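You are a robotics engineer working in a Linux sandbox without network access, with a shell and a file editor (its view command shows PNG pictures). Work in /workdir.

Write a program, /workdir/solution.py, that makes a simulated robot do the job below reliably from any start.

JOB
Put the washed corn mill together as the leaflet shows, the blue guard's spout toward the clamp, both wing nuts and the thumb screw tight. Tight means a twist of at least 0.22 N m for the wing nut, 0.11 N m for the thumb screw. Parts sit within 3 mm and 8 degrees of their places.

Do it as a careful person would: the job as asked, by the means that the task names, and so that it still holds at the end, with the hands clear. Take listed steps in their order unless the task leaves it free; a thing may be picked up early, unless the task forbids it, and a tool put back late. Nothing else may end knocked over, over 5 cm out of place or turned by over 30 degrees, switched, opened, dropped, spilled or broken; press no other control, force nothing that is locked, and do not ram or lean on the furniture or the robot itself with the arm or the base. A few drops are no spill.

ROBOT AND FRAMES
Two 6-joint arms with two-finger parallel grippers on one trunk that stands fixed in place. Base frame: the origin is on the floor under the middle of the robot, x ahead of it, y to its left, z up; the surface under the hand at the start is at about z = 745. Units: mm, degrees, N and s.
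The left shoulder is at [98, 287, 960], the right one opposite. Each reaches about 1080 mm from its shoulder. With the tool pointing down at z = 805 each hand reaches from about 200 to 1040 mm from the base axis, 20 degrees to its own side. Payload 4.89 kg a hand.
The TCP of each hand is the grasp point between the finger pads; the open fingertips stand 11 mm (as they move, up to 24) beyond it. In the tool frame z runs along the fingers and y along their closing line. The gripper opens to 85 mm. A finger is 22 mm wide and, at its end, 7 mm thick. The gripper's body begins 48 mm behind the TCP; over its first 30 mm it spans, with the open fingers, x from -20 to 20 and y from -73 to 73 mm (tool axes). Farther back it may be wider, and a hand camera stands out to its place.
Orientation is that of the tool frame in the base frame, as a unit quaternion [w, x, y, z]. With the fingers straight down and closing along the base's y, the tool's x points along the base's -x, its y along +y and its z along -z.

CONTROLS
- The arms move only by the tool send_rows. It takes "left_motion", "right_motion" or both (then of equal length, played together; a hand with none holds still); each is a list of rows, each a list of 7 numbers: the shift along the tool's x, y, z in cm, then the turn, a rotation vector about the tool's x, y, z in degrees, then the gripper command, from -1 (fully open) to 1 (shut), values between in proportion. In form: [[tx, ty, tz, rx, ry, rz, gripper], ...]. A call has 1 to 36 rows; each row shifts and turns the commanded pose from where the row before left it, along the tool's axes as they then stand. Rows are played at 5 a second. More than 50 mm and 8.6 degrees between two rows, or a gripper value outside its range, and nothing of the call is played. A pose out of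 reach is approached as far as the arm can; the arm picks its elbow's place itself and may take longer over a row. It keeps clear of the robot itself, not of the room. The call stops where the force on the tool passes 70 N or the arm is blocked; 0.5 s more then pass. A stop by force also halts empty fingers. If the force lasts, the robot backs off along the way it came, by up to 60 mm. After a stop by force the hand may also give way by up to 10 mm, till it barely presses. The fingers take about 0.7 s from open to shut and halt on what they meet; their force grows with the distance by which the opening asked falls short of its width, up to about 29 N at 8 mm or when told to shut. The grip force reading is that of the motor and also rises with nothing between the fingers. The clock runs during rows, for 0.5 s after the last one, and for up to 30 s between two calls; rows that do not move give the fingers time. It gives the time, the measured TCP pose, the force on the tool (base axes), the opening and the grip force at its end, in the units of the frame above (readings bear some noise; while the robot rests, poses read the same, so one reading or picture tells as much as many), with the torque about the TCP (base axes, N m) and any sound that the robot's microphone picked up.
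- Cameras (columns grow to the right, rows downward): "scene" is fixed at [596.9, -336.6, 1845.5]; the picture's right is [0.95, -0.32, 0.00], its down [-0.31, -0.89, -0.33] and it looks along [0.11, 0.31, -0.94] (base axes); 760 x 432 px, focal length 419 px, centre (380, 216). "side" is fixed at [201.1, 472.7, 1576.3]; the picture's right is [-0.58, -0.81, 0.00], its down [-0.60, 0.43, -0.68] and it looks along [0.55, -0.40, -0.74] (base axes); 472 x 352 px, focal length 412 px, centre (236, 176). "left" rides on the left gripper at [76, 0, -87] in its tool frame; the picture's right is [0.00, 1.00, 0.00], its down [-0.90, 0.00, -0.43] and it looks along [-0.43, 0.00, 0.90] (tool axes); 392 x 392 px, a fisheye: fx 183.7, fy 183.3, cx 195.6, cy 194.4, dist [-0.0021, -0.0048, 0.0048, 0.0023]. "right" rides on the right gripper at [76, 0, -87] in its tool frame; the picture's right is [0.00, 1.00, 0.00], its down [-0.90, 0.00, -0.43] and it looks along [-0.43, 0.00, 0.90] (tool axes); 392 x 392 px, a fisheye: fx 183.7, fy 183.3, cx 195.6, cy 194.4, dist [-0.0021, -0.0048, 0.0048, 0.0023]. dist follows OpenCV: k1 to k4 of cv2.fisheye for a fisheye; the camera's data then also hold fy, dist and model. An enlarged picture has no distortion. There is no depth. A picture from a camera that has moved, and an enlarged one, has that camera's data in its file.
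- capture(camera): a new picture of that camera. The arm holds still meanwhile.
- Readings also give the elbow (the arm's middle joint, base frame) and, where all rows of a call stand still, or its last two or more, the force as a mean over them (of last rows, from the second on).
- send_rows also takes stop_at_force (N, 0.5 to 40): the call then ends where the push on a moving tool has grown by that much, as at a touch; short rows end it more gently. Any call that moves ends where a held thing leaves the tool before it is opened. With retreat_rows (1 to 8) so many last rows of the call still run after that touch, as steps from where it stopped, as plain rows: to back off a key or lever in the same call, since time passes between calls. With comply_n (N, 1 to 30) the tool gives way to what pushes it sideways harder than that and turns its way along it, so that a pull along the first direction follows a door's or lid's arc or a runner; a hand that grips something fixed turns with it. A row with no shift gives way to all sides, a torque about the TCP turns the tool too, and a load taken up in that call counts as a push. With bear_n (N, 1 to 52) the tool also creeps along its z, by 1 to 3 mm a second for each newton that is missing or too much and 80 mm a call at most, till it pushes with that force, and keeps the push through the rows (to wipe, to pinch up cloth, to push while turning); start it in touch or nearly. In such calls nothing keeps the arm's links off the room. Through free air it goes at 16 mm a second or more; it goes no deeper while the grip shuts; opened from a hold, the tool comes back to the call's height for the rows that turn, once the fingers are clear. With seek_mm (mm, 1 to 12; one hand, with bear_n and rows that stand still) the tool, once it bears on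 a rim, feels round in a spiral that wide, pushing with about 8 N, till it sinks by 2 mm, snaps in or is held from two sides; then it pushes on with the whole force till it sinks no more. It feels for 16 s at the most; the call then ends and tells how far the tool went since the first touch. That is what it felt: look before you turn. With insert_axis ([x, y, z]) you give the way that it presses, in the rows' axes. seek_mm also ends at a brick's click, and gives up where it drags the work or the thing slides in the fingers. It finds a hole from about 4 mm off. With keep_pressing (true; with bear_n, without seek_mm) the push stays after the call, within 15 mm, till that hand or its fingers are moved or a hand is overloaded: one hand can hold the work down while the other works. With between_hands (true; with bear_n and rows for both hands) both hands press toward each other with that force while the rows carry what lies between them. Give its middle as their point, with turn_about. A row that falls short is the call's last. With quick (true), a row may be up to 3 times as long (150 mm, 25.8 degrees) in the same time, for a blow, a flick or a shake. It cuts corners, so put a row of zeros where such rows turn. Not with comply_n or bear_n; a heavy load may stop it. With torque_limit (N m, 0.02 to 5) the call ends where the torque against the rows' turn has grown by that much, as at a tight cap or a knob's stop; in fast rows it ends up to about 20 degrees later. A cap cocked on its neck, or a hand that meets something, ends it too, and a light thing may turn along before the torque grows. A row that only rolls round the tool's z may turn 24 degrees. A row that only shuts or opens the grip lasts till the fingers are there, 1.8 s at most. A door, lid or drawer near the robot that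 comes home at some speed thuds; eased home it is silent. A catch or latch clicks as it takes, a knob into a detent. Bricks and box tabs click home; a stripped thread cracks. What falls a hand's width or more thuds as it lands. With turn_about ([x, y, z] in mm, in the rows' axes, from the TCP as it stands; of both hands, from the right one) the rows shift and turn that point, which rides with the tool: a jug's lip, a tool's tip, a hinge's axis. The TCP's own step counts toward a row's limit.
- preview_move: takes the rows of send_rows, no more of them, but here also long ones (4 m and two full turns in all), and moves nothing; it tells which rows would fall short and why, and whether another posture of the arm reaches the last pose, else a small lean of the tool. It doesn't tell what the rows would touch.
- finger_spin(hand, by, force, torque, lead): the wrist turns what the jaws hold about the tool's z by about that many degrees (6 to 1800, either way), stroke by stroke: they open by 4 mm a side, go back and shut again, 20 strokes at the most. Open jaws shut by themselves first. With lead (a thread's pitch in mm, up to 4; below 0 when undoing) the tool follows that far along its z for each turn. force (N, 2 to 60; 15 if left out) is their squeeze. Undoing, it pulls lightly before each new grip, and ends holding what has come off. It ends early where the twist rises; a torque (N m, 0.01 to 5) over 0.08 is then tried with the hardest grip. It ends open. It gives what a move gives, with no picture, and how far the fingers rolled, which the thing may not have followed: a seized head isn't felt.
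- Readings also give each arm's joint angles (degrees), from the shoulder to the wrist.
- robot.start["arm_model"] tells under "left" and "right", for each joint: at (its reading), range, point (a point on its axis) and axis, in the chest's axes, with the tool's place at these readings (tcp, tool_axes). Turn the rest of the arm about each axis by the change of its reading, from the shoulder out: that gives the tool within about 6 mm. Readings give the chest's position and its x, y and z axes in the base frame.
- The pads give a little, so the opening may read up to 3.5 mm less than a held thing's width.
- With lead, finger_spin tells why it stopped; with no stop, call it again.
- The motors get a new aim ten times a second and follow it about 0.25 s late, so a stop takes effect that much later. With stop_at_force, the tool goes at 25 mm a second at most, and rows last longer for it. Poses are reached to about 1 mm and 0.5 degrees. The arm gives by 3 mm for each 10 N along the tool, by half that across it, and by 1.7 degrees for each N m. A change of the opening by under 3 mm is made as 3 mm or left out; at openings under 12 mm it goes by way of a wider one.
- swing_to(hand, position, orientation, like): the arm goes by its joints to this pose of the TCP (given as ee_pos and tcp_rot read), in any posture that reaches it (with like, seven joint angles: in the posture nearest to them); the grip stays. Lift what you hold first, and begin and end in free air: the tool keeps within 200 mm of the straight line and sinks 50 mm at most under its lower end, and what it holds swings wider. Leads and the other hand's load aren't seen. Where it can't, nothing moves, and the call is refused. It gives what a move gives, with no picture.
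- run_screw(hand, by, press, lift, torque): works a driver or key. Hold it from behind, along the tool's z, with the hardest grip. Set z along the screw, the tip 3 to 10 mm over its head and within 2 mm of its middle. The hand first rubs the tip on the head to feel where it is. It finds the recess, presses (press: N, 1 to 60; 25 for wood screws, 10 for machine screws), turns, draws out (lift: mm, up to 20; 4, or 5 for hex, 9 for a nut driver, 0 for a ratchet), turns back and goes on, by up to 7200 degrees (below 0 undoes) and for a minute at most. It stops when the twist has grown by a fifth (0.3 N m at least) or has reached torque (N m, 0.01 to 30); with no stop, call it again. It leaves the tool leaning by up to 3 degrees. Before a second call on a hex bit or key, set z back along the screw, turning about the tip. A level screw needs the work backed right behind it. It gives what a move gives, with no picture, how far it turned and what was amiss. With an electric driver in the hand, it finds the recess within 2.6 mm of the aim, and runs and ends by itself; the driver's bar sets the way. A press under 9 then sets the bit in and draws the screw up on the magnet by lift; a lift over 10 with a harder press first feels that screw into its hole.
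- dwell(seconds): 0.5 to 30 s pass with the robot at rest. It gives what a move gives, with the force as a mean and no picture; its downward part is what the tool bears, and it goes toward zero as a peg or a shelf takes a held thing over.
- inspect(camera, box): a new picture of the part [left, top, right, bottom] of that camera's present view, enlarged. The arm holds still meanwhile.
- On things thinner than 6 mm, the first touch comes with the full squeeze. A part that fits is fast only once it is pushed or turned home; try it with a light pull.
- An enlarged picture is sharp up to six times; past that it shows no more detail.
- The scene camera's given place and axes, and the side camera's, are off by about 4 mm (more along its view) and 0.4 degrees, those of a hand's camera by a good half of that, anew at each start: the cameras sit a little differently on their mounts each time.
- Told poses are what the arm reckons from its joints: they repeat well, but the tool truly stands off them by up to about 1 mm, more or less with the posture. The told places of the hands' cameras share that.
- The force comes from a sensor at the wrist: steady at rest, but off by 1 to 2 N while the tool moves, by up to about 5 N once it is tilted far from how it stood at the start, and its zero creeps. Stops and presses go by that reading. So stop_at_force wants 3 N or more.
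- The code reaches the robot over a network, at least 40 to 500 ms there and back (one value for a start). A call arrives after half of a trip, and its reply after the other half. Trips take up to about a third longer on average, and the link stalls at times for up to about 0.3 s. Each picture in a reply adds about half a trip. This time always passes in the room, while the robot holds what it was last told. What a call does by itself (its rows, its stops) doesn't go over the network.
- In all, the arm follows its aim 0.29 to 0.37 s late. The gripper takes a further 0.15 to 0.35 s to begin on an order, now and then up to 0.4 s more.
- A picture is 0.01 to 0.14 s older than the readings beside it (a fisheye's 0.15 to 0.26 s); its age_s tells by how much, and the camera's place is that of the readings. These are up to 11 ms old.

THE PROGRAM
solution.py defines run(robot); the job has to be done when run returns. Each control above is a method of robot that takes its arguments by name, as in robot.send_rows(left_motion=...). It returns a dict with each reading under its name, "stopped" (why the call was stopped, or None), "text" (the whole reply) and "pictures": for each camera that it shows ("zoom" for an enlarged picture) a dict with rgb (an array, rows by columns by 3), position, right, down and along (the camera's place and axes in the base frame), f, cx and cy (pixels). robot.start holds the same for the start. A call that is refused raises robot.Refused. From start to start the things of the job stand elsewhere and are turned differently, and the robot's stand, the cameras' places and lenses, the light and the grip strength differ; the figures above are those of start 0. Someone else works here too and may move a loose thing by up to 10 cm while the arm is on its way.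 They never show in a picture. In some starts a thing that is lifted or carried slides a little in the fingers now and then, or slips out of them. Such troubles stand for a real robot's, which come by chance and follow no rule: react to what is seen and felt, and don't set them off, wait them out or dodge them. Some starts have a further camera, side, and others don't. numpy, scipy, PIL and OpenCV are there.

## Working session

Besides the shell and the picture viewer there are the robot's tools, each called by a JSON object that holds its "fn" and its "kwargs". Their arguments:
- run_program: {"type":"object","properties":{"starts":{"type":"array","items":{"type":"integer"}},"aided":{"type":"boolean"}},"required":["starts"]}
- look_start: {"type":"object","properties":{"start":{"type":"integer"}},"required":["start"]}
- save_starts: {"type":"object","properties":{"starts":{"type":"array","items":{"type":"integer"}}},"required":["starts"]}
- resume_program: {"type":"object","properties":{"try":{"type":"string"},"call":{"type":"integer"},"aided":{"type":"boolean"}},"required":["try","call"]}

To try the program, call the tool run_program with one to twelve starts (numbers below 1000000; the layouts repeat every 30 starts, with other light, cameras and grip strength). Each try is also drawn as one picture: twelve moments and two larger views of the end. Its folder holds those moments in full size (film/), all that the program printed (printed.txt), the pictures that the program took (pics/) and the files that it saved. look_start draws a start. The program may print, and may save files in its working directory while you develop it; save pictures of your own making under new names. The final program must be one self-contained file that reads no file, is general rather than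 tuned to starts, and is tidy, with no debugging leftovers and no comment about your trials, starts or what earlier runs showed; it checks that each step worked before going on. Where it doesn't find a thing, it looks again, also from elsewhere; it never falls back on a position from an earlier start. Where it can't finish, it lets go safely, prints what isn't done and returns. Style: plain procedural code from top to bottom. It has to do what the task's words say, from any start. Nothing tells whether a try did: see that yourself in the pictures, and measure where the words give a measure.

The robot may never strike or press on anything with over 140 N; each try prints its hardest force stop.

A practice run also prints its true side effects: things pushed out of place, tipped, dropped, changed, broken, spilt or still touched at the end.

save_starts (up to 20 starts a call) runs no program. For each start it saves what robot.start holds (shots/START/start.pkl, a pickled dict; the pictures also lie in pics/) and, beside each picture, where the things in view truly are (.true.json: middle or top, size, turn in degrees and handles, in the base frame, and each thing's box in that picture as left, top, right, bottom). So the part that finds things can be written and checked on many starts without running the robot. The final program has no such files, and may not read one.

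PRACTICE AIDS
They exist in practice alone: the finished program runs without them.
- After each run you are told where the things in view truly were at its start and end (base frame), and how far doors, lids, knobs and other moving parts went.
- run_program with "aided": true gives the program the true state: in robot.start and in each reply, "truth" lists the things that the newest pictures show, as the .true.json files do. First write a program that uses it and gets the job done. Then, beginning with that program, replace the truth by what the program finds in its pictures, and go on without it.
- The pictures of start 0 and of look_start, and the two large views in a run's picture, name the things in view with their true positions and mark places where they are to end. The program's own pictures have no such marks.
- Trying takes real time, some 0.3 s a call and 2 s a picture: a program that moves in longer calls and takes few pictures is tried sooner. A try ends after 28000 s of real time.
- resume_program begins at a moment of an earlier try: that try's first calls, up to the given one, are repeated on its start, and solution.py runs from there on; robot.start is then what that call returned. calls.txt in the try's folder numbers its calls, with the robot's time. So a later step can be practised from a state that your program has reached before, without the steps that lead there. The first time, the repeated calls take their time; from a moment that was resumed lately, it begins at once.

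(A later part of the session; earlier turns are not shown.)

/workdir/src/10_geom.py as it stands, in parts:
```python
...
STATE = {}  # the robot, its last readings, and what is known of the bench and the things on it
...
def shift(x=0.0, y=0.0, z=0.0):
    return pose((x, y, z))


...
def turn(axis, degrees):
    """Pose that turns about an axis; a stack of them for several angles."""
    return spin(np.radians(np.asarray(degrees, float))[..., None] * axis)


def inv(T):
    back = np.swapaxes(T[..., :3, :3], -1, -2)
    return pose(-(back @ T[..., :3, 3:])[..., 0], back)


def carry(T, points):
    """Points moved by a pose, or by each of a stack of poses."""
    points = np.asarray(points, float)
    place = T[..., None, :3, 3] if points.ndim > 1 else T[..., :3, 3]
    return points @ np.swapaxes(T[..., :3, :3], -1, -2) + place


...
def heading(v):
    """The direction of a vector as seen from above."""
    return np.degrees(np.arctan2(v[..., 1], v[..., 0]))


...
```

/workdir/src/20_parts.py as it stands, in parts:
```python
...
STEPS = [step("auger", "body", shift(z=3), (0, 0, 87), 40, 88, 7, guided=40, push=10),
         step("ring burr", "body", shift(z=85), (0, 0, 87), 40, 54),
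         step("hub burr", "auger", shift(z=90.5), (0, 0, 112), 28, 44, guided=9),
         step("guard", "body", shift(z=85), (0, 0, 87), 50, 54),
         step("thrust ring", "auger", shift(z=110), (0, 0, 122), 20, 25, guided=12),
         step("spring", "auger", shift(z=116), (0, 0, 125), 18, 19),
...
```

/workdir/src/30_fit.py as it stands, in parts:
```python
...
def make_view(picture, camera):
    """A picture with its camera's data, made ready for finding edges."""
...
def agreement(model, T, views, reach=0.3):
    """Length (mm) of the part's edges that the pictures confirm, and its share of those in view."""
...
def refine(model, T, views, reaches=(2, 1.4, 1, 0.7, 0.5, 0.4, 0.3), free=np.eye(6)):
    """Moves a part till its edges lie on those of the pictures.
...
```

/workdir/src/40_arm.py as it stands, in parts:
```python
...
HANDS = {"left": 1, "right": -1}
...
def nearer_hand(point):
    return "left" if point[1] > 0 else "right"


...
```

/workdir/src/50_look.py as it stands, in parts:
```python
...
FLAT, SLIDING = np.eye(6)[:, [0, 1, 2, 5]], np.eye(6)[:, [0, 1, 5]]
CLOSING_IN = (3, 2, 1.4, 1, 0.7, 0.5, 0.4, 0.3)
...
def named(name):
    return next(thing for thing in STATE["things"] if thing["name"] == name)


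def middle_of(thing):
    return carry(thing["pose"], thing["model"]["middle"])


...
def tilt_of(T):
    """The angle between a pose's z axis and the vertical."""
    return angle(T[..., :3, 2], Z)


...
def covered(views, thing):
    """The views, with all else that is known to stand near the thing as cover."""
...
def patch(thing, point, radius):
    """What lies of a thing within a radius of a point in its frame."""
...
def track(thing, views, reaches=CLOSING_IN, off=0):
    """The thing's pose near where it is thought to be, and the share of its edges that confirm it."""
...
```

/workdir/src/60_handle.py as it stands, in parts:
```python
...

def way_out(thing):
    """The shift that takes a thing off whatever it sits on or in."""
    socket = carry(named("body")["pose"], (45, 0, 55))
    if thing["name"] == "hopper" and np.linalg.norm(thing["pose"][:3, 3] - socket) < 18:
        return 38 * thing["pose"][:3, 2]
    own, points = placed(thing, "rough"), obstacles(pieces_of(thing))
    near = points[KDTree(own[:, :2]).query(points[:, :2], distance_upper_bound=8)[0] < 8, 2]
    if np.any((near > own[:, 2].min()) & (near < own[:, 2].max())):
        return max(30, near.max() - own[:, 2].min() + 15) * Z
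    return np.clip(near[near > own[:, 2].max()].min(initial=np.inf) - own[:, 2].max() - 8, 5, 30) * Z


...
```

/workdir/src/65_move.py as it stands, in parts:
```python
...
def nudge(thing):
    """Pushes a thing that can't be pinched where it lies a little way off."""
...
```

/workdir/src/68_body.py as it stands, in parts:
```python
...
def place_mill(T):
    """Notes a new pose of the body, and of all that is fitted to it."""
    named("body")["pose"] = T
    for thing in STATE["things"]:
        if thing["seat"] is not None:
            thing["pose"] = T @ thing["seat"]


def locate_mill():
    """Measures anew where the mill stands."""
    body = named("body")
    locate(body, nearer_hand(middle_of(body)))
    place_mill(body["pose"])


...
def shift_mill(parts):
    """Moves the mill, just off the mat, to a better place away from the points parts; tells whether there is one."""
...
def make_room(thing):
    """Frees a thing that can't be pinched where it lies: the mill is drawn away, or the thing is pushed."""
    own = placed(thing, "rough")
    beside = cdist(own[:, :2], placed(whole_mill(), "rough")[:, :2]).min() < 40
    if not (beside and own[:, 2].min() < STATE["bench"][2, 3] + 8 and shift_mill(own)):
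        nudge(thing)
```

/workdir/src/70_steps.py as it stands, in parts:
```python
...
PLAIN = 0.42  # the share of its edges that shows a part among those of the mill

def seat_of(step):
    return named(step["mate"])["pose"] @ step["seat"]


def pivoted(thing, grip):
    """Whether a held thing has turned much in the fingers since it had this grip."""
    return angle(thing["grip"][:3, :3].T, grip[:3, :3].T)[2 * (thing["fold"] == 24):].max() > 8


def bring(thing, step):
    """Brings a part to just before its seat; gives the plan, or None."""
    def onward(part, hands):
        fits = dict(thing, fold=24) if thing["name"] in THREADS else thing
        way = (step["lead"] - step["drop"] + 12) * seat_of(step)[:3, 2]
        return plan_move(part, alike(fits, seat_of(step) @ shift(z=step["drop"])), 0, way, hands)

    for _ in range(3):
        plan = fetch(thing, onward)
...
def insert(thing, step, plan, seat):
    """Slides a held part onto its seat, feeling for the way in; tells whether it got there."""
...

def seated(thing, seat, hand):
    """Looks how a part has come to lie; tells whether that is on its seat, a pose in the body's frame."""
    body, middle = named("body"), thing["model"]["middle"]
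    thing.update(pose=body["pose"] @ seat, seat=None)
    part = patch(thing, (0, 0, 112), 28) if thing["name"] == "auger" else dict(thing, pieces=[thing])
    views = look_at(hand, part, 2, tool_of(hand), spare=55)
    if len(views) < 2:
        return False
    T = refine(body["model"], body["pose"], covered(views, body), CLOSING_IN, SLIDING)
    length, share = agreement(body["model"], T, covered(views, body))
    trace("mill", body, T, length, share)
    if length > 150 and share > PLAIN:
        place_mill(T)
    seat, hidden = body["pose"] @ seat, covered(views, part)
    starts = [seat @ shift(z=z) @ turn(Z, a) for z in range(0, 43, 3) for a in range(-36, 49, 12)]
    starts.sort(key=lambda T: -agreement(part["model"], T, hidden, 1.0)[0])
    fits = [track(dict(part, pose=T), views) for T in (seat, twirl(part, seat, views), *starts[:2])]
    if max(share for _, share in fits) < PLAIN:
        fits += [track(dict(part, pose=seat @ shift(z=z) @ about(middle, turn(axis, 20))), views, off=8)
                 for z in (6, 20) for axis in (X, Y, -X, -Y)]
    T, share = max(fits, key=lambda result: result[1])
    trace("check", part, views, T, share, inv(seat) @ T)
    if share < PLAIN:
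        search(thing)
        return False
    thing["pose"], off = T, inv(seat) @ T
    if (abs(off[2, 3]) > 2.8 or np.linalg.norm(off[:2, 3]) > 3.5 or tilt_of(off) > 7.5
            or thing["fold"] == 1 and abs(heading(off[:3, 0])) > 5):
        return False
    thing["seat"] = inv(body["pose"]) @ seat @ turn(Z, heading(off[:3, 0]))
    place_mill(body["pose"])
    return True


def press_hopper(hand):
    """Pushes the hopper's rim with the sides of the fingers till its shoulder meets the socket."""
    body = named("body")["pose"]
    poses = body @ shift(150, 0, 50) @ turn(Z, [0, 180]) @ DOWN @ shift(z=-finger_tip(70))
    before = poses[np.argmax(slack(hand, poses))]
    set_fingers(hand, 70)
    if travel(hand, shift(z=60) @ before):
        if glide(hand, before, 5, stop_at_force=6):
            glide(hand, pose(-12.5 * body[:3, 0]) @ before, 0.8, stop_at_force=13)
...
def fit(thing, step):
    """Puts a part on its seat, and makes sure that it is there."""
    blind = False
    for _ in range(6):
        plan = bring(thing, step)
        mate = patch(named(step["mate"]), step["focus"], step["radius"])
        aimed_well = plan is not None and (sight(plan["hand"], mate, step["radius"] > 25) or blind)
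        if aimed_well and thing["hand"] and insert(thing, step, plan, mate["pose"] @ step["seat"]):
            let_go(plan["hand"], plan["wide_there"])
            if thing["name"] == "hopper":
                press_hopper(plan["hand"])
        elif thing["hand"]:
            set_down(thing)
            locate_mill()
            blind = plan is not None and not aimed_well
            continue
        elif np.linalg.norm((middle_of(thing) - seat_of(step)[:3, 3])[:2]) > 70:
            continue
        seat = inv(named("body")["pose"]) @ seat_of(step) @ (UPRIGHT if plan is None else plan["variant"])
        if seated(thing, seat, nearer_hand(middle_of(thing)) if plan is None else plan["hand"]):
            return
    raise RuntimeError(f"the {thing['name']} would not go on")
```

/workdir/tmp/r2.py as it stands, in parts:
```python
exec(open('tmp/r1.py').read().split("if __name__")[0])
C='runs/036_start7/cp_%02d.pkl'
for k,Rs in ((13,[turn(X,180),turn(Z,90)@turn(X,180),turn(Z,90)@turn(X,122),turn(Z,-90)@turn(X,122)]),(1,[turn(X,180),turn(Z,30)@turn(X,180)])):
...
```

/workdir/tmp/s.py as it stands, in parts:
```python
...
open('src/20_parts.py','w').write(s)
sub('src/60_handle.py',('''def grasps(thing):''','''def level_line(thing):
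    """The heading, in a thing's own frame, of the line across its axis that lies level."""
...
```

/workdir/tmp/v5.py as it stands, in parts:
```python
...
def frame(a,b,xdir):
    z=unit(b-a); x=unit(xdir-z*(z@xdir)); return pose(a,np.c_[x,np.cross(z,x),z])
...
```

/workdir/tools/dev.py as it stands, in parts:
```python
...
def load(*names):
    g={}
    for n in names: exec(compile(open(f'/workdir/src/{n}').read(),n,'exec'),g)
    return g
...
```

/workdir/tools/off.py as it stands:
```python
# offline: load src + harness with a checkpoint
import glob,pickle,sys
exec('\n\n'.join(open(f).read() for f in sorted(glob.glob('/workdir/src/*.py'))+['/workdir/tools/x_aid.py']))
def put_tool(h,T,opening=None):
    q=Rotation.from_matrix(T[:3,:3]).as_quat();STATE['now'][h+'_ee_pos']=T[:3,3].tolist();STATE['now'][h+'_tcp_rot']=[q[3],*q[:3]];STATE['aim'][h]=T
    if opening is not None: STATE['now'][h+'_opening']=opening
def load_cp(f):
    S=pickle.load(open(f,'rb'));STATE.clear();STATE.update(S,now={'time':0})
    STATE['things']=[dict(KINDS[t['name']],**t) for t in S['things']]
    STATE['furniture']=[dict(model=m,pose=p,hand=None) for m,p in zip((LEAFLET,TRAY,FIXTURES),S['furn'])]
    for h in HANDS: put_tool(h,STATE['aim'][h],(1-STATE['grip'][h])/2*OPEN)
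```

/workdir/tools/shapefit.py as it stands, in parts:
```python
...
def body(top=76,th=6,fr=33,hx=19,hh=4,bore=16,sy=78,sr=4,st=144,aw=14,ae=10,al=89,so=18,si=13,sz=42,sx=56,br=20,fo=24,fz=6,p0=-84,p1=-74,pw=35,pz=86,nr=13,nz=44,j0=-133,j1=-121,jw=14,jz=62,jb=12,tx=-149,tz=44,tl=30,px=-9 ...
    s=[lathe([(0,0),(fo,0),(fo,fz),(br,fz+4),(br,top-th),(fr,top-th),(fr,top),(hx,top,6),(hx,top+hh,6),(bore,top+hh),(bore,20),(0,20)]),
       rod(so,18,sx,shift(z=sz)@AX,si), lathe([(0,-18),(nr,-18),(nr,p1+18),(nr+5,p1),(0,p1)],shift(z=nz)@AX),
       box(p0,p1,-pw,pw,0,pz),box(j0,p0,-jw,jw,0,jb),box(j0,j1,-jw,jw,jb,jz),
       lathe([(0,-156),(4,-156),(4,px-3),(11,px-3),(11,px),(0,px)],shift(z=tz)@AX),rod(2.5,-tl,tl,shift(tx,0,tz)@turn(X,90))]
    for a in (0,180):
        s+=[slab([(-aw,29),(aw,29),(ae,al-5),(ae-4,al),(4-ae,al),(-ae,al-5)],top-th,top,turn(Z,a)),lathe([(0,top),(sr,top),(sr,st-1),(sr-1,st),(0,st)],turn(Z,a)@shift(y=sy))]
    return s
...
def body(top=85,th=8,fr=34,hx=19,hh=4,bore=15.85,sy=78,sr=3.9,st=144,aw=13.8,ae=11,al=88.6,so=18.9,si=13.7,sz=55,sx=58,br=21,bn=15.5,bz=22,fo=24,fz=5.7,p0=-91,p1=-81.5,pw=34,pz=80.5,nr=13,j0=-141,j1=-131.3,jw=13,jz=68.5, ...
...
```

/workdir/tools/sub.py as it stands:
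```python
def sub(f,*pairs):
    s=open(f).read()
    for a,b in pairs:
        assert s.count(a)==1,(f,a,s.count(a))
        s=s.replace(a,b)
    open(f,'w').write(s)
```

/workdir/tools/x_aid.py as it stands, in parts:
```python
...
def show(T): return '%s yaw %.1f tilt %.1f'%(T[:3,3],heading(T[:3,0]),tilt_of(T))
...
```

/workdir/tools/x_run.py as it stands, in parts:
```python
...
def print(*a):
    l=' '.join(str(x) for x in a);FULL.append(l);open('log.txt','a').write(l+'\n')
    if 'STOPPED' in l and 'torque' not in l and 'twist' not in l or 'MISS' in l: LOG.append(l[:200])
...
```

{"fn": "run_program", "kwargs": {"starts": [28,58,51,53,54,56]}}

```text
start 28: the program ran to its end; ended at 1385 s after 792 calls; force stops 0; side effects: none; picture: runs/048_start28/film.png
truly, at the start (base frame, mm): mill body middle [836.0, 42.0, 826.0], turned -169.0 degrees; auger middle [847.0, -105.0, 769.0], turned -102.0 degrees; ring burr middle [785.0, 400.0, 758.0], turned -90.0 degrees; hub burr middle [785.0, 310.0, 763.0], turned -90.0 degrees; meal guard middle [795.0, 215.0, 765.0], turned 180.0 degrees; thrust ring middle [885.0, -365.0, 757.0], turned -111.0 degrees; mill spring middle [945.0, -257.0, 761.0], turned -16.0 degrees; thrust cup middle [847.0, -174.0, 760.0], turned -1.0 degrees; mill yoke middle [930.0, 320.0, 779.0], turned 0.0 degrees; spacer sleeve middle [693.0, 437.0, 769.0], turned 76.0 degrees; fibre washer middle [705.0, 280.0, 766.0], turned -90.0 degrees; spacer sleeve middle [730.0, 418.0, 769.0], turned 122.0 degrees; fibre washer middle [705.0, 220.0, 766.0], turned -90.0 degrees; mill hopper middle [730.0, -229.0, 796.0], turned 90.0 degrees; wing nut middle [844.0, 382.0, 764.0], turned -111.0 degrees; wing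 nut middle [871.0, 272.0, 764.0], turned -22.0 degrees
truly, at the end (base frame, mm): mill body middle [836.0, 43.0, 826.0], turned -169.0 degrees; auger middle [789.0, 34.0, 824.0], turned 7.0 degrees; ring burr middle [789.0, 34.0, 843.0], turned -109.0 degrees; hub burr middle [789.0, 33.0, 857.0], turned -86.0 degrees; meal guard middle [799.0, 35.0, 850.0], turned -169.0 degrees; thrust ring middle [790.0, 34.0, 870.0], turned -87.0 degrees; mill spring middle [788.0, 33.0, 880.0], turned -1.0 degrees; thrust cup middle [789.0, 34.0, 893.0], turned 21.0 degrees; mill yoke middle [790.0, 34.0, 894.0], turned 10.0 degrees; spacer sleeve middle [804.0, -42.0, 854.0], turned 37.0 degrees; fibre washer middle [774.0, 111.0, 881.0], turned -108.0 degrees; spacer sleeve middle [774.0, 111.0, 854.0], turned 89.0 degrees; fibre washer middle [803.0, -43.0, 881.0], turned -113.0 degrees; mill hopper middle [709.0, 19.0, 807.0], turned 44.0 degrees; wing nut middle [804.0, -43.0, 893.0], turned 137.0 degrees; wing nut middle [775.0, 110.0, 893.0], turned -42.0 degrees
fitted 16 picks [0, 1, 1, 1, 1, 1, 1, 1, 1, 1, 1, 1, 1, 1, 1, 1, 1] t 1385.0 calls 792 cpu 208 wall 1542 in calls {'send_rows': 1045, 'inspect': 122, 'capture': 1}

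start 58: the program ran to its end; ended at 1936 s after 895 calls; force stops 0; side effects: none; picture: runs/048_start58/film.png
truly, at the start (base frame, mm): mill body middle [836.0, 42.0, 826.0], turned -169.0 degrees; auger middle [847.0, -105.0, 769.0], turned -102.0 degrees; ring burr middle [785.0, 400.0, 758.0], turned -90.0 degrees; hub burr middle [785.0, 310.0, 763.0], turned -90.0 degrees; meal guard middle [795.0, 215.0, 765.0], turned 180.0 degrees; thrust ring middle [885.0, -365.0, 757.0], turned -111.0 degrees; mill spring middle [945.0, -257.0, 761.0], turned -16.0 degrees; thrust cup middle [847.0, -174.0, 760.0], turned -1.0 degrees; mill yoke middle [930.0, 320.0, 779.0], turned 0.0 degrees; spacer sleeve middle [693.0, 437.0, 769.0], turned 76.0 degrees; fibre washer middle [705.0, 280.0, 766.0], turned -90.0 degrees; spacer sleeve middle [730.0, 418.0, 769.0], turned 122.0 degrees; fibre washer middle [705.0, 220.0, 766.0], turned -90.0 degrees; mill hopper middle [730.0, -229.0, 796.0], turned 90.0 degrees; wing nut middle [844.0, 382.0, 764.0], turned -111.0 degrees; wing nut middle [871.0, 272.0, 764.0], turned -22.0 degrees
truly, at the end (base frame, mm): mill body middle [837.0, 43.0, 826.0], turned -168.0 degrees; auger middle [789.0, 32.0, 824.0], turned 106.0 degrees; ring burr middle [789.0, 33.0, 843.0], turned -108.0 degrees; hub burr middle [790.0, 32.0, 857.0], turned -168.0 degrees; meal guard middle [799.0, 36.0, 850.0], turned -165.0 degrees; thrust ring middle [790.0, 32.0, 870.0], turned -106.0 degrees; mill spring middle [789.0, 32.0, 880.0], turned 7.0 degrees; thrust cup middle [790.0, 32.0, 893.0], turned -73.0 degrees; mill yoke middle [790.0, 33.0, 894.0], turned 12.0 degrees; spacer sleeve middle [805.0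, -44.0, 854.0], turned 40.0 degrees; fibre washer middle [774.0, 110.0, 881.0], turned -105.0 degrees; spacer sleeve middle [774.0, 110.0, 854.0], turned 103.0 degrees; fibre washer middle [806.0, -43.0, 881.0], turned -106.0 degrees; mill hopper middle [710.0, 17.0, 807.0], turned 42.0 degrees; wing nut middle [774.0, 110.0, 893.0], turned 156.0 degrees; wing nut middle [805.0, -43.0, 893.0], turned -42.0 degrees
   call 194 STOPPED stopped in row 5 (left hand): the held thing left the tool; the commanded pose is now the measured one
   call 240 STOPPED stopped in row 2 (left hand): the held thing left the tool; the commanded pose is now the measured one
   call 284 STOPPED stopped in row 2 (right hand): the held thing left the tool; the commanded pose is now the measured one
   call 329 STOPPED stopped in row 2 (right hand): the held thing left the tool; the commanded pose is now the measured one
   call 463 STOPPED stopped in row 2 (left hand): the held thing left the tool; the commanded pose is now the measured one
fitted 16 picks [0, 1, 2, 2, 2, 2, 1, 1, 1, 1, 1, 1, 1, 2, 2, 1, 1] t 1935.8 calls 895 cpu 251 wall 1925 in calls {'send_rows': 1288, 'inspect': 189, 'capture': 1}

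start 51: the program ran to its end; ended at 1592 s after 911 calls; force stops 0; side effects: none; picture: runs/048_start51/film.png
truly, at the start (base frame, mm): mill body middle [733.0, -138.0, 826.0], turned -93.0 degrees; auger middle [963.0, -435.0, 769.0], turned 1.0 degrees; ring burr middle [792.0, 264.0, 758.0], turned 0.0 degrees; hub burr middle [656.0, 220.0, 761.0], turned -79.0 degrees; meal guard middle [795.0, 65.0, 765.0], turned 180.0 degrees; thrust ring middle [905.0, -463.0, 757.0], turned -90.0 degrees; mill spring middle [916.0, -548.0, 761.0], turned -80.0 degrees; thrust cup middle [891.0, -307.0, 760.0], turned 174.0 degrees; mill yoke middle [930.0, 170.0, 779.0], turned 0.0 degrees; spacer sleeve middle [918.0, 300.0, 760.0], turned -114.0 degrees; fibre washer middle [705.0, 130.0, 766.0], turned -90.0 degrees; spacer sleeve middle [889.0, 175.0, 769.0], turned 48.0 degrees; fibre washer middle [705.0, 70.0, 766.0], turned -90.0 degrees; mill hopper middle [730.0, -379.0, 796.0], turned 90.0 degrees; wing nut middle [864.0, 317.0, 752.0], turned 1.0 degrees; wing nut middle [1002.0, 133.0, 755.0], turned -56.0 degrees
truly, at the end (base frame, mm): mill body middle [755.0, -146.0, 826.0], turned 152.0 degrees; auger middle [713.0, -123.0, 824.0], turned 105.0 degrees; ring burr middle [712.0, -124.0, 843.0], turned -28.0 degrees; hub burr middle [713.0, -124.0, 857.0], turned -165.0 degrees; meal guard middle [721.0, -129.0, 850.0], turned 152.0 degrees; thrust ring middle [713.0, -124.0, 870.0], turned 10.0 degrees; mill spring middle [713.0, -125.0, 880.0], turned -2.0 degrees; thrust cup middle [714.0, -124.0, 893.0], turned -126.0 degrees; mill yoke middle [712.0, -123.0, 894.0], turned -28.0 degrees; spacer sleeve middle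 [749.0, -54.0, 854.0], turned -138.0 degrees; fibre washer middle [676.0, -192.0, 881.0], turned -106.0 degrees; spacer sleeve middle [676.0, -193.0, 854.0], turned 13.0 degrees; fibre washer middle [748.0, -55.0, 881.0], turned -93.0 degrees; mill hopper middle [641.0, -86.0, 807.0], turned 46.0 degrees; wing nut middle [676.0, -193.0, 893.0], turned -63.0 degrees; wing nut middle [748.0, -54.0, 893.0], turned -141.0 degrees
   call 162 STOPPED stopped in row 2 (left hand): the held thing left the tool; the commanded pose is now the measured one
   call 227 STOPPED stopped in row 4 (right hand): the held thing left the tool; the commanded pose is now the measured one
fitted 16 picks [1, 1, 1, 1, 1, 2, 3, 2, 2, 1, 1, 1, 1, 1, 1, 1, 1] t 1592.4 calls 911 cpu 264 wall 1707 in calls {'send_rows': 1100, 'inspect': 138, 'capture': 1}

start 53: the program ran to its end; ended at 1697 s after 953 calls; force stops 0; side effects: none; picture: runs/048_start53/film.png
truly, at the start (base frame, mm): mill body middle [846.0, -26.0, 826.0], turned -49.0 degrees; auger middle [1058.0, -249.0, 760.0], turned 100.0 degrees; ring burr middle [847.0, 357.0, 758.0], turned -91.0 degrees; hub burr middle [845.0, 267.0, 763.0], turned -91.0 degrees; meal guard middle [888.0, 175.0, 765.0], turned -177.0 degrees; thrust ring middle [984.0, -398.0, 757.0], turned -71.0 degrees; mill spring middle [751.0, -346.0, 761.0], turned -68.0 degrees; thrust cup middle [895.0, -217.0, 760.0], turned 3.0 degrees; mill yoke middle [1025.0, 263.0, 777.0], turned 41.0 degrees; spacer sleeve middle [741.0, 385.0, 769.0], turned -54.0 degrees; fibre washer middle [764.0, 239.0, 766.0], turned -91.0 degrees; spacer sleeve middle [749.0, 323.0, 769.0], turned 168.0 degrees; fibre washer middle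 [763.0, 179.0, 766.0], turned -91.0 degrees; mill hopper middle [779.0, -271.0, 796.0], turned 89.0 degrees; wing nut middle [916.0, 392.0, 764.0], turned 32.0 degrees; wing nut middle [977.0, 140.0, 764.0], turned 152.0 degrees
truly, at the end (base frame, mm): mill body middle [827.0, -27.0, 826.0], turned 164.0 degrees; auger middle [781.0, -14.0, 824.0], turned 12.0 degrees; ring burr middle [781.0, -13.0, 843.0], turned -136.0 degrees; hub burr middle [781.0, -14.0, 857.0], turned -172.0 degrees; meal guard middle [791.0, -16.0, 850.0], turned 164.0 degrees; thrust ring middle [782.0, -14.0, 870.0], turned -44.0 degrees; mill spring middle [781.0, -15.0, 880.0], turned -138.0 degrees; thrust cup middle [781.0, -14.0, 893.0], turned 24.0 degrees; mill yoke middle [782.0, -14.0, 894.0], turned -16.0 degrees; spacer sleeve middle [803.0, 61.0, 854.0], turned -87.0 degrees; fibre washer middle [760.0, -89.0, 881.0], turned -110.0 degrees; spacer sleeve middle [759.0, -89.0, 854.0], turned 176.0 degrees; fibre washer middle [802.0, 61.0, 881.0], turned -102.0 degrees; mill hopper middle [703.0, 9.0, 807.0], turned 58.0 degrees; wing nut middle [759.0, -89.0, 893.0], turned -56.0 degrees; wing nut middle [803.0, 61.0, 893.0], turned 140.0 degrees
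   call 215 STOPPED stopped in row 2 (left hand): the held thing left the tool; the commanded pose is now the measured one
   call 260 STOPPED stopped in row 2 (left hand): the held thing left the tool; the commanded pose is now the measured one
   call 305 STOPPED stopped in row 2 (right hand): the held thing left the tool; the commanded pose is now the measured one
fitted 16 picks [1, 1, 1, 2, 2, 2, 1, 3, 1, 1, 1, 1, 1, 2, 3, 1, 1] t 1697.3 calls 953 cpu 286 wall 1852 in calls {'send_rows': 1217, 'inspect': 157, 'capture': 1}

start 54: the program ran to its end; ended at 1634 s after 827 calls; force stops 0; side effects: none; picture: runs/048_start54/film.png
truly, at the start (base frame, mm): mill body middle [776.0, -167.0, 826.0], turned 23.0 degrees; auger middle [1049.0, -167.0, 759.0], turned -177.0 degrees; ring burr middle [835.0, 250.0, 758.0], turned -90.0 degrees; hub burr middle [835.0, 160.0, 763.0], turned -90.0 degrees; meal guard middle [845.0, 65.0, 765.0], turned 180.0 degrees; thrust ring middle [802.0, -498.0, 757.0], turned 83.0 degrees; mill spring middle [852.0, -503.0, 761.0], turned -175.0 degrees; thrust cup middle [876.0, -321.0, 760.0], turned -78.0 degrees; mill yoke middle [1007.0, 243.0, 779.0], turned 168.0 degrees; spacer sleeve middle [939.0, 269.0, 769.0], turned -83.0 degrees; fibre washer middle [755.0, 130.0, 766.0], turned -90.0 degrees; spacer sleeve middle [906.0, 260.0, 769.0], turned 88.0 degrees; fibre washer middle [755.0, 70.0, 766.0], turned -90.0 degrees; mill hopper middle [780.0, -379.0, 796.0], turned 90.0 degrees; wing nut middle [732.0, 318.0, 752.0], turned 180.0 degrees; wing nut middle [923.0, 96.0, 764.0], turned 6.0 degrees
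truly, at the end (base frame, mm): mill body middle [779.0, -117.0, 826.0], turned 134.0 degrees; auger middle [745.0, -82.0, 824.0], turned -93.0 degrees; ring burr middle [745.0, -83.0, 843.0], turned -106.0 degrees; hub burr middle [745.0, -82.0, 857.0], turned -92.0 degrees; meal guard middle [752.0, -90.0, 850.0], turned 134.0 degrees; thrust ring middle [745.0, -83.0, 870.0], turned -131.0 degrees; mill spring middle [743.0, -82.0, 880.0], turned -142.0 degrees; thrust cup middle [745.0, -82.0, 893.0], turned -52.0 degrees; mill yoke middle [746.0, -83.0, 894.0], turned 134.0 degrees; spacer sleeve middle [802.0, -29.0, 854.0], turned -103.0 degrees; fibre washer middle [690.0, -137.0, 881.0], turned -107.0 degrees; spacer sleeve middle [690.0, -137.0, 854.0], turned 44.0 degrees; fibre washer middle [802.0, -29.0, 881.0], turned -99.0 degrees; mill hopper middle [689.0, -25.0, 807.0], turned -120.0 degrees; wing nut middle [690.0, -137.0, 893.0], turned 127.0 degrees; wing nut middle [802.0, -28.0, 893.0], turned -38.0 degrees
fitted 16 picks [1, 1, 1, 1, 1, 1, 1, 1, 2, 1, 1, 1, 1, 1, 1, 1, 1] t 1634.3 calls 827 cpu 250 wall 1773 in calls {'send_rows': 1178, 'inspect': 142, 'capture': 1}

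start 56: the program ran to its end; ended at 1438 s after 818 calls; force stops 0; side effects: none; picture: runs/048_start56/film.png
truly, at the start (base frame, mm): mill body middle [857.0, -143.0, 826.0], turned -179.0 degrees; auger middle [749.0, -329.0, 769.0], turned -98.0 degrees; ring burr middle [798.0, 239.0, 758.0], turned 37.0 degrees; hub burr middle [785.0, 110.0, 763.0], turned -90.0 degrees; meal guard middle [848.0, 13.0, 765.0], turned 33.0 degrees; thrust ring middle [765.0, -562.0, 757.0], turned -110.0 degrees; mill spring middle [890.0, -514.0, 761.0], turned -112.0 degrees; thrust cup middle [971.0, -430.0, 757.0], turned -72.0 degrees; mill yoke middle [948.0, 205.0, 779.0], turned -22.0 degrees; spacer sleeve middle [670.0, 186.0, 769.0], turned 176.0 degrees; fibre washer middle [705.0, 80.0, 766.0], turned -90.0 degrees; spacer sleeve middle [721.0, 147.0, 769.0], turned -60.0 degrees; fibre washer middle [705.0, 20.0, 766.0], turned -90.0 degrees; mill hopper middle [730.0, -429.0, 796.0], turned 90.0 degrees; wing nut middle [704.0, 222.0, 765.0], turned -98.0 degrees; wing nut middle [954.0, 0.0, 764.0], turned 2.0 degrees
truly, at the end (base frame, mm): mill body middle [753.0, -136.0, 826.0], turned 150.0 degrees; auger middle [711.0, -111.0, 824.0], turned -34.0 degrees; ring burr middle [711.0, -112.0, 843.0], turned 30.0 degrees; hub burr middle [711.0, -111.0, 857.0], turned -122.0 degrees; meal guard middle [719.0, -116.0, 850.0], turned 150.0 degrees; thrust ring middle [711.0, -111.0, 870.0], turned -77.0 degrees; mill spring middle [711.0, -111.0, 880.0], turned -116.0 degrees; thrust cup middle [711.0, -111.0, 893.0], turned 27.0 degrees; mill yoke middle [711.0, -111.0, 894.0], turned -30.0 degrees; spacer sleeve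 middle [749.0, -44.0, 854.0], turned 172.0 degrees; fibre washer middle [672.0, -179.0, 881.0], turned -122.0 degrees; spacer sleeve middle [671.0, -179.0, 854.0], turned -73.0 degrees; fibre washer middle [749.0, -45.0, 881.0], turned -104.0 degrees; mill hopper middle [641.0, -71.0, 807.0], turned -6.0 degrees; wing nut middle [750.0, -44.0, 893.0], turned 142.0 degrees; wing nut middle [672.0, -179.0, 893.0], turned -50.0 degrees
fitted 16 picks [1, 1, 1, 1, 1, 1, 1, 1, 1, 1, 1, 1, 1, 1, 1, 1, 1] t 1438.0 calls 818 cpu 256 wall 1629 in calls {'send_rows': 1037, 'inspect': 125, 'capture': 1}
```

```bash
cd /workdir
cat > tools/margins.py <<'EOF'
import re,glob,sys,numpy as np,collections
np.set_printoptions(precision=1,suppress=True,linewidth=200)
D=collections.defaultdict(list)
for r in sys.argv[1:]:
  for f in sorted(glob.glob('/workdir/runs/%s_*/log.txt'%r)):
    L=open(f).read().split('\n')
    for i,l in enumerate(L):
        m=re.match(r'\s*[\d.]+ check\s+(.*?)\s+off \[(.*?)\] yaw (\S+) tilt (\S+) share (\S+)',l)
        if m:
            p=np.array(m.group(2).split(),float);ml=re.search(r'\] (\d+) ([\d.]+)$',L[i-1])
            D[m.group(1)].append((np.hypot(*p[:2]),p[2],float(m.group(4)),float(m.group(5)),float(ml.group(1)),float(ml.group(2))))
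for k,v in D.items():
    v=np.array(v);print('%-12s n %3d xy p50 %.1f p90 %.1f max %.1f | z %.1f..%.1f (%.1f sd %.1f) | tilt max %.1f | share min %.2f p10 %.2f | mill len min %.0f share min %.2f p10 %.2f rejected %d'%(k,len(v),*np.percentile(v[:,0],[50,90,100]),v[:,1].min(),v[:,1].max(),np.median(v[:,1]),1.48*np.median(abs(v[:,1]-np.median(v[:,1]))),v[:,2].max(),v[:,3].min(),np.percentile(v[:,3],10),v[:,4].min(),v[:,5].min(),np.percentile(v[:,5],10),((v[:,4]<150)|(v[:,5]<.42)).sum()))
EOF
./py tools/margins.py 038 039 040 043 045 048
cat > tmp/h1.py <<'EOF'
exec(open('/workdir/tools/relook.py').read())
run='/workdir/runs/047_start28'
calls=[l.split() for l in open(run+'/calls.txt') if re.match(r'\d+ ',l)]
nums=sorted(int(f.split('/')[-1].split('_')[0]) for f in glob.glob(run+'/pics/*_zoom.png'))
m=dict(zip([int(c[0]) for c in calls if c[3]=='inspect'],nums))
def view(c,h):
    j=json.load(open(run+'/pics/%03d_zoom.json'%m[c]));j['rgb']=cv2.imread(run+'/pics/%03d_zoom.png'%m[c])[...,::-1].copy()
    return dict(make_view(j,h),load=None,carried=np.zeros((0,3)))
def snap(*a): pass
for pair,h in (((751,753),'right'),((756,758),'left'),((767,769),'left')):
    load_cp('/workdir/runs/048_start28/cp_15.pkl')
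    V=[view(c,h) for c in pair]
    look_at=lambda *a,**k: V
    search=lambda t: print('SEARCH')
    print(pair,[v['told'][:3,3] for v in V],show(named('body')['pose']))
    print(seated(named('hopper'),STEPS[15]['seat'],h))
EOF
./py tmp/h1.py; sed -n '/CHECKPOINT 15/,$p' runs/048_start28/log.txt | cut -c1-150
```

```text
auger        n  36 xy p50 0.6 p90 1.1 max 1.5 | z -1.6..1.5 (0.2 sd 0.6) | tilt max 0.2 | share min 0.53 p10 0.58 | mill len min 942 share min 0.45 p10 0.50 rejected 0
ring burr    n  36 xy p50 0.5 p90 0.8 max 1.1 | z -1.3..1.4 (0.5 sd 0.7) | tilt max 0.2 | share min 0.42 p10 0.49 | mill len min 844 share min 0.42 p10 0.47 rejected 0
hub burr     n  36 xy p50 0.8 p90 1.4 max 1.8 | z -0.6..2.5 (0.7 sd 1.0) | tilt max 0.2 | share min 0.56 p10 0.60 | mill len min 720 share min 0.45 p10 0.48 rejected 0
guard        n  36 xy p50 0.6 p90 1.2 max 1.4 | z -1.1..2.1 (0.6 sd 0.6) | tilt max 0.2 | share min 0.60 p10 0.68 | mill len min 963 share min 0.48 p10 0.51 rejected 0
thrust ring  n  36 xy p50 0.9 p90 1.6 max 1.8 | z -0.9..2.0 (0.3 sd 0.6) | tilt max 2.2 | share min 0.66 p10 0.69 | mill len min 309 share min 0.44 p10 0.47 rejected 0
spring       n  36 xy p50 1.2 p90 2.0 max 2.3 | z -1.0..1.7 (0.6 sd 0.5) | tilt max 3.7 | share min 0.51 p10 0.54 | mill len min 217 share min 0.46 p10 0.50 rejected 0
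cup          n  35 xy p50 0.9 p90 1.4 max 1.6 | z -1.5..2.2 (0.4 sd 0.4) | tilt max 0.2 | share min 0.70 p10 0.75 | mill len min 313 share min 0.46 p10 0.49 rejected 0
sleeve       n  70 xy p50 0.6 p90 1.0 max 1.3 | z -1.4..1.7 (0.1 sd 0.7) | tilt max 1.0 | share min 0.60 p10 0.74 | mill len min 319 share min 0.36 p10 0.45 rejected 3
yoke         n  35 xy p50 0.8 p90 1.4 max 1.6 | z -0.9..1.8 (0.2 sd 0.9) | tilt max 0.2 | share min 0.63 p10 0.65 | mill len min 1549 share min 0.48 p10 0.50 rejected 0
washer       n  70 xy p50 0.7 p90 1.0 max 1.9 | z -0.9..2.8 (0.6 sd 0.6) | tilt max 0.2 | share min 0.59 p10 0.65 | mill len min 203 share min 0.39 p10 0.46 rejected 2
wing nut     n 143 xy p50 0.4 p90 1.0 max 2.6 | z -2.2..2.3 (0.0 sd 1.0) | tilt max 0.2 | share min 0.55 p10 0.59 | mill len min 156 share min 0.35 p10 0.45 rejected 5
thumb screw  n  70 xy p50 0.8 p90 1.4 max 1.8 | z -2.2..1.6 (-0.3 sd 0.6) | tilt max 0.2 | share min 0.49 p10 0.57 | mill len min 326 share min 0.41 p10 0.47 rejected 1
hopper       n  35 xy p50 0.9 p90 1.7 max 2.6 | z -0.1..1.3 (0.4 sd 0.2) | tilt max 4.3 | share min 0.70 p10 0.73 | mill len min 484 share min 0.37 p10 0.48 rejected 1
(751, 753) [array([ 609.3,   20.5, 1024.7]), array([ 708.3, -139.7,  985.8])] [788.23  32.89 754.  ] yaw -169.6 tilt 0.1
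   0.0 mill    [ 3.58 -0.74  0.  ] [ 0.   0.  -1.8] 691 0.42
   0.0 check   hopper  off [-2.44  0.84  0.82] yaw -3.3 tilt 4.3 share 0.70 2 snap 117
True
(756, 758) [array([631.3, 157.1, 983.7]), array([ 639.3,  -50.6, 1023. ])] [788.23  32.89 754.  ] yaw -169.6 tilt 0.1
   0.0 mill    [ 0.23 -0.58  0.  ] [ 0.   0.  -0.8] 759 0.56
   0.0 check   hopper  off [-0.37  0.36  0.58] yaw 43.6 tilt 4.0 share 0.77 2 snap 117
True
(767, 769) [array([617.7, 195.2, 940. ]), array([ 616. ,   24.5, 1019.8])] [788.23  32.89 754.  ] yaw -169.6 tilt 0.1
   0.0 mill    [ 2.49  0.21 -0.  ] [ 0.   0.  -1.2] 746 0.46
   0.0 check   hopper  off [-1.1  -0.28  0.75] yaw 44.7 tilt 4.0 share 0.80 2 snap 117
True
CHECKPOINT 15 call 757 t 1318.2
1331.5 locate  hopper [ 730.69 -181.53  798.21] yaw -0.1 tilt 91.3 moved [0.02 0.44 0.35] [ 0.1 -4.3 -0.2] share 0.69 2 snap 117
1331.5 plan    hopper right pick [ 730.75 -218.3   808.71] yaw -90.0 tilt 178.7 place [719.31  22.56 819.92] yaw -169.6 tilt 167.8 wide 58 58 cost 2.7
1337.3 centre  hopper  moved [-0.31 -0.19 -0.04] [0. 0. 0.] share 0.74 1 snap 119
   1341.5 shut off [-0.2  -0.26 -0.82] want 35.8 [730.7, -218.3, 809.5] F [0.5, -0.1, 1.2] M [0.0, 0.09, 0.02] open 36.1 | 
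1341.5 held    [-0.18  0.18  0.  ] [-0.1 -0.   0. ] shown [ 0.04 -0.02 -0.06] [0. 0. 0.] 0.77
1349.2 centre  body  moved [2.52 0.31 1.25] [0. 0. 0.] share 0.50 1 snap 121
   1356.0 probe 0 height 0.4 [722.0, 19.8, 822.7] F [-3.3, -1.0, -0.6] M [-0.01, 0.06, 0.08] open 36.1 | 
1377.2 mill    [ 2.33  1.03 -0.  ] [0.  0.  0.1] 958 0.60
1377.2 check   hopper  off [0.08 1.77 0.98] yaw -4.9 tilt 3.8 share 0.79 2 snap 122
1377.2 FITTED 15 hopper
```

```bash
cd /workdir; cat > tmp/k1.py <<'EOF'
exec(open('/workdir/tools/relook.py').read())
import collections,os
def trace(*a): pass
def checks(run):
    calls=[l.split() for l in open(run+'/calls.txt') if re.match(r'\d+ ',l)]
    nums=sorted(int(f.split('/')[-1].split('_')[0]) for f in glob.glob(run+'/pics/*_zoom.png'))
    ins=list(zip(nums,[float(c[1]) for c in calls if c[3]=='inspect']))
    L=open(run+'/log.txt').read().split('\n');last=None
    for l in L:
        m=re.match(r'\s*([\d.]+) check\s+(.*?)\s+off \[(.*?)\]',l)
        if m: last=m
        m=re.match(r'\s*([\d.]+) FITTED (\d+)',l)
        if m and last:
            k=int(m.group(2));f=run+'/cp_%02d.pkl'%min(k+1,15);t=float(last.group(1))
            load_cp(f);V=[]
            for n in [n for n,tt in ins if tt<t+0.9][-2:]:
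                j=json.load(open(run+'/pics/%03d_zoom.json'%n));j['rgb']=cv2.imread(run+'/pics/%03d_zoom.png'%n)[...,::-1].copy();V.append(j)
            yield k,V,np.array(last.group(3).split(),float)
D=collections.defaultdict(list)
for run in sorted(glob.glob('/workdir/runs/%s_*'%sys.argv[1])):
    for k,V,logged in checks(run):
        st=STEPS[k];body=named('body');same=[t for t in STATE['things'] if t['name']==st['part']]
        if k==15: th=same[0];seat=st['seat'];th['pose']=body['pose']@seat
        else: th=min([t for t in same if t['seat'] is not None],key=lambda t:np.linalg.norm((t['pose']-seat_of(st))[:2,3]));seat=th['seat']
        th['seat']=None
        part=patch(th,(0,0,112),28) if th['name']=='auger' else dict(th,pieces=[th])
        best=None
        for h in HANDS:
            vs=[dict(make_view(j,h),load=None,carried=np.zeros((0,3))) for j in V];cv=covered(vs,body)
            T=refine(body['model'],body['pose'],cv,CLOSING_IN,SLIDING);a=agreement(body['model'],T,cv)
            if best is None or a[0]>best[0][0]: best=(a,T,vs,cv)
        a,T,vs,cv=best
        T2=refine(body['model'],T,cv,CLOSING_IN[2:],FLAT);a2=agreement(body['model'],T2,cv)
        P,sh=track(dict(part,pose=T@seat),vs)
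        o1,o2=(inv(M@seat)@P for M in (T,T2))
        D[st['part']].append((logged[2],o1[2,3],o2[2,3],np.hypot(*o1[:2,3]),np.hypot(*o2[:2,3]),a[1],a2[1]))
pickle.dump(dict(D),open('/workdir/tmp/k1_%s.pkl'%sys.argv[1],'wb'))
EOF
nproc; for r in 043 045 048; do timeout 560 ./py tmp/k1.py $r & done; wait
cat > tmp/k2.py <<'EOF'
import pickle,glob,collections,numpy as np
D=collections.defaultdict(list)
for f in glob.glob('/workdir/tmp/k1_*.pkl'):
    for k,v in pickle.load(open(f,'rb')).items(): D[k]+=v
for k,v in D.items():
    v=np.array(v);print('%-12s n%3d '%(k,len(v))+' | '.join('%s %.1f sd %.2f [%.1f %.1f]'%(n,v[:,i].mean(),v[:,i].std(),v[:,i].min(),v[:,i].max()) for i,n in enumerate(('log','slide','flat'))),'| xy max %.1f %.1f | share min %.2f %.2f'%(v[:,3].max(),v[:,4].max(),v[:,5].min(),v[:,6].min()))
EOF
./py tmp/k2.py
```

```text
2
auger        n 18 log 0.1 sd 0.81 [-1.6 1.5] | slide -0.1 sd 0.79 [-1.7 1.6] | flat 0.3 sd 0.19 [-0.0 0.7] | xy max 1.6 1.2 | share min 0.42 0.50
ring burr    n 18 log 0.2 sd 0.52 [-0.7 1.0] | slide 0.4 sd 0.68 [-1.3 1.4] | flat 0.1 sd 0.21 [-0.2 0.6] | xy max 1.7 0.8 | share min 0.43 0.46
hub burr     n 18 log 0.6 sd 0.78 [-0.6 2.2] | slide 0.5 sd 0.75 [-1.2 1.8] | flat 0.6 sd 0.39 [-0.6 1.4] | xy max 1.6 1.6 | share min 0.41 0.43
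guard        n 18 log 0.4 sd 0.46 [-0.4 1.2] | slide 0.4 sd 0.77 [-1.8 1.5] | flat 0.2 sd 0.27 [-0.4 0.7] | xy max 1.2 1.2 | share min 0.44 0.48
thrust ring  n 18 log 0.2 sd 0.75 [-0.9 2.0] | slide 0.1 sd 0.80 [-1.1 1.9] | flat 0.3 sd 0.46 [-0.6 1.2] | xy max 2.4 2.0 | share min 0.38 0.43
spring       n 18 log 0.4 sd 0.71 [-1.0 1.7] | slide 0.3 sd 0.73 [-1.5 1.4] | flat 0.8 sd 0.61 [-0.7 2.2] | xy max 2.1 2.1 | share min 0.48 0.48
cup          n 17 log 0.3 sd 0.72 [-1.5 1.2] | slide 0.3 sd 0.68 [-1.1 1.3] | flat 0.8 sd 0.54 [-0.0 1.8] | xy max 1.7 1.8 | share min 0.46 0.46
sleeve       n 34 log -0.0 sd 0.68 [-1.4 1.5] | slide -0.1 sd 0.73 [-1.8 1.7] | flat -0.1 sd 0.70 [-2.9 1.0] | xy max 1.5 1.5 | share min 0.38 0.37
yoke         n 17 log 0.3 sd 0.75 [-0.9 1.8] | slide 0.3 sd 0.83 [-1.9 1.5] | flat 0.6 sd 0.52 [-0.8 1.4] | xy max 1.7 1.6 | share min 0.51 0.52
washer       n 34 log 0.5 sd 0.64 [-0.8 1.9] | slide 0.6 sd 0.75 [-0.9 2.3] | flat 0.6 sd 0.54 [-1.0 1.6] | xy max 1.5 1.2 | share min 0.37 0.42
wing nut     n 34 log 0.4 sd 0.66 [-1.5 1.5] | slide 0.5 sd 1.49 [-7.0 2.5] | flat 0.4 sd 1.44 [-7.2 2.0] | xy max 1.1 1.2 | share min 0.39 0.39
thumb screw  n 17 log -0.7 sd 0.63 [-2.2 0.4] | slide -0.7 sd 0.88 [-2.7 0.5] | flat -0.5 sd 0.52 [-1.5 0.3] | xy max 1.5 1.4 | share min 0.43 0.43
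hopper       n 17 log 0.4 sd 0.27 [-0.1 1.0] | slide 0.3 sd 0.63 [-1.2 1.1] | flat 0.5 sd 0.60 [-1.2 1.7] | xy max 6.5 7.5 | share min 0.39 0.44
```

```bash
cd /workdir; ./py - <<'EOF'
import sys; sys.path.insert(0,'tools')
from sub import sub
sub('src/70_steps.py',
('''def seated(thing, seat, hand):
    """Looks how a part has come to lie; tells whether that is on its seat, a pose in the body's frame."""
''','''def misfit(thing, seat, hand):
    """Looks how a part has come to lie; gives how far that is off its seat, as a multiple of what is allowed."""
'''),
('''    if len(views) < 2:
        return False
    T = refine(body["model"], body["pose"], covered(views, body), CLOSING_IN, SLIDING)
    length, share = agreement(body["model"], T, covered(views, body))
    trace("mill", body, T, length, share)
    if length > 150 and share > PLAIN:
        place_mill(T)
    seat, hidden = body["pose"] @ seat, covered(views, part)
''','''    if len(views) < 2:
        return np.inf
    T = refine(body["model"], body["pose"], covered(views, body), CLOSING_IN, FLAT)
    length, share = agreement(body["model"], T, covered(views, body))
    trace("mill", body, T, length, share)
    rise = T[2, 3] - body["pose"][2, 3]  # the error in height that these pictures have for the part as well
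    if length > 150 and share > PLAIN and abs(rise) < 3:
        place_mill(shift(z=-rise) @ T)
        seat = shift(z=np.clip(rise, -1.5, 1.5)) @ seat
    seat, hidden = body["pose"] @ seat, covered(views, part)
'''),
('''    if share < PLAIN:
        search(thing)
        return False
    thing["pose"], off = T, inv(seat) @ T
    if (abs(off[2, 3]) > 2.8 or np.linalg.norm(off[:2, 3]) > 3.5 or tilt_of(off) > 7.5
            or thing["fold"] == 1 and abs(heading(off[:3, 0])) > 5):
        return False
    thing["seat"] = inv(body["pose"]) @ seat @ turn(Z, heading(off[:3, 0]))
    place_mill(body["pose"])
    return True
''','''    if share < PLAIN:
        return np.inf
    thing["pose"], off = T, inv(seat) @ T
    turned = heading(off[:3, 0]) if thing["fold"] == 1 else 0
    return max(abs(off[2, 3]) / 2.8, np.linalg.norm(off[:2, 3]) / 3.5, tilt_of(off) / 7.5, abs(turned) / 5)


def seated(thing, seat, hand):
    """Tells whether a part is on its seat, a pose in the body's frame."""
    body, off = named("body"), misfit(thing, seat, hand)
    if off > 1:
        locate_mill()  # it may be the mill that has moved
        off = misfit(thing, seat, hand)
    if off == np.inf:
        search(thing)
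    elif off <= 1:
        thing["seat"] = seat @ turn(Z, heading((inv(body["pose"] @ seat) @ thing["pose"])[:3, 0]))
        place_mill(body["pose"])
    return off <= 1
'''),
('''        if seated(thing, seat, nearer_hand(middle_of(thing)) if plan is None else plan["hand"]):
            return
''','''        hand = nearer_hand(middle_of(thing)) if plan is None else plan["hand"]
        if seated(thing, seat, hand):
            return
        if thing["name"] == "hopper" and caught(thing):
            press_hopper(hand)
            if seated(thing, seat, hand):
                return
'''),
('''def seat_of(step):
    return named(step["mate"])["pose"] @ step["seat"]


''',''))
sub('src/60_handle.py',
('''def way_out(thing):
    """The shift that takes a thing off whatever it sits on or in."""
    socket = carry(named("body")["pose"], (45, 0, 55))
    if thing["name"] == "hopper" and np.linalg.norm(thing["pose"][:3, 3] - socket) < 18:
        return 38 * thing["pose"][:3, 2]
''','''def seat_of(step):
    """Where the part of a step belongs, as its mate now stands."""
    return named(step["mate"])["pose"] @ step["seat"]


def caught(thing):
    """Whether a part is on its stud or pin, or in its bore, be it only part of the way."""
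    spots = [(carry(inv(seat_of(step)), middle_of(thing)) - thing["model"]["middle"] * Z, step["lead"])
             for step in STEPS if step["part"] == thing["name"]]
    return any(np.hypot(x, y) < 12 and -10 < z < lead for (x, y, z), lead in spots)


def way_out(thing):
    """The shift that takes a thing off whatever it sits on or in."""
    if thing["name"] == "hopper" and caught(thing):
        return 38 * thing["pose"][:3, 2]
'''))
sub('src/68_body.py',
('''    if not (beside and own[:, 2].min() < STATE["bench"][2, 3] + 8 and shift_mill(own)):
        nudge(thing)''','''    if caught(thing) or beside and own[:, 2].min() < STATE["bench"][2, 3] + 8 and shift_mill(own):
        return
    nudge(thing)
    if beside:
        locate_mill()'''))
EOF
grep -h "locate  body" runs/03[89]_*/log.txt runs/04[0358]_*/log.txt | sed 's/.*share //' | awk '{print $1}' | sort | uniq -c | awk '{printf "%s×%s ",$2,$1}'; echo; grep -n "caught\|way_out" src/*.py
```

```text
0.48×1 0.54×2 0.56×3 0.57×3 0.59×5 0.60×6 0.61×6 0.62×4 0.63×5 0.64×2 0.65×1 0.66×2 
src/60_handle.py:59:def caught(thing):
src/60_handle.py:66:def way_out(thing):
src/60_handle.py:68:    if thing["name"] == "hopper" and caught(thing):
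src/60_handle.py:86:    picks, places, lift = thing["pose"] @ holds, goals @ holds[:, None], way_out(thing)
src/65_move.py:262:            if plan is None or not pick(thing, plan, way_out(thing)):
src/68_body.py:104:    if caught(thing) or beside and own[:, 2].min() < STATE["bench"][2, 3] + 8 and shift_mill(own):
src/70_steps.py:135:        if thing["name"] == "hopper" and caught(thing):
```

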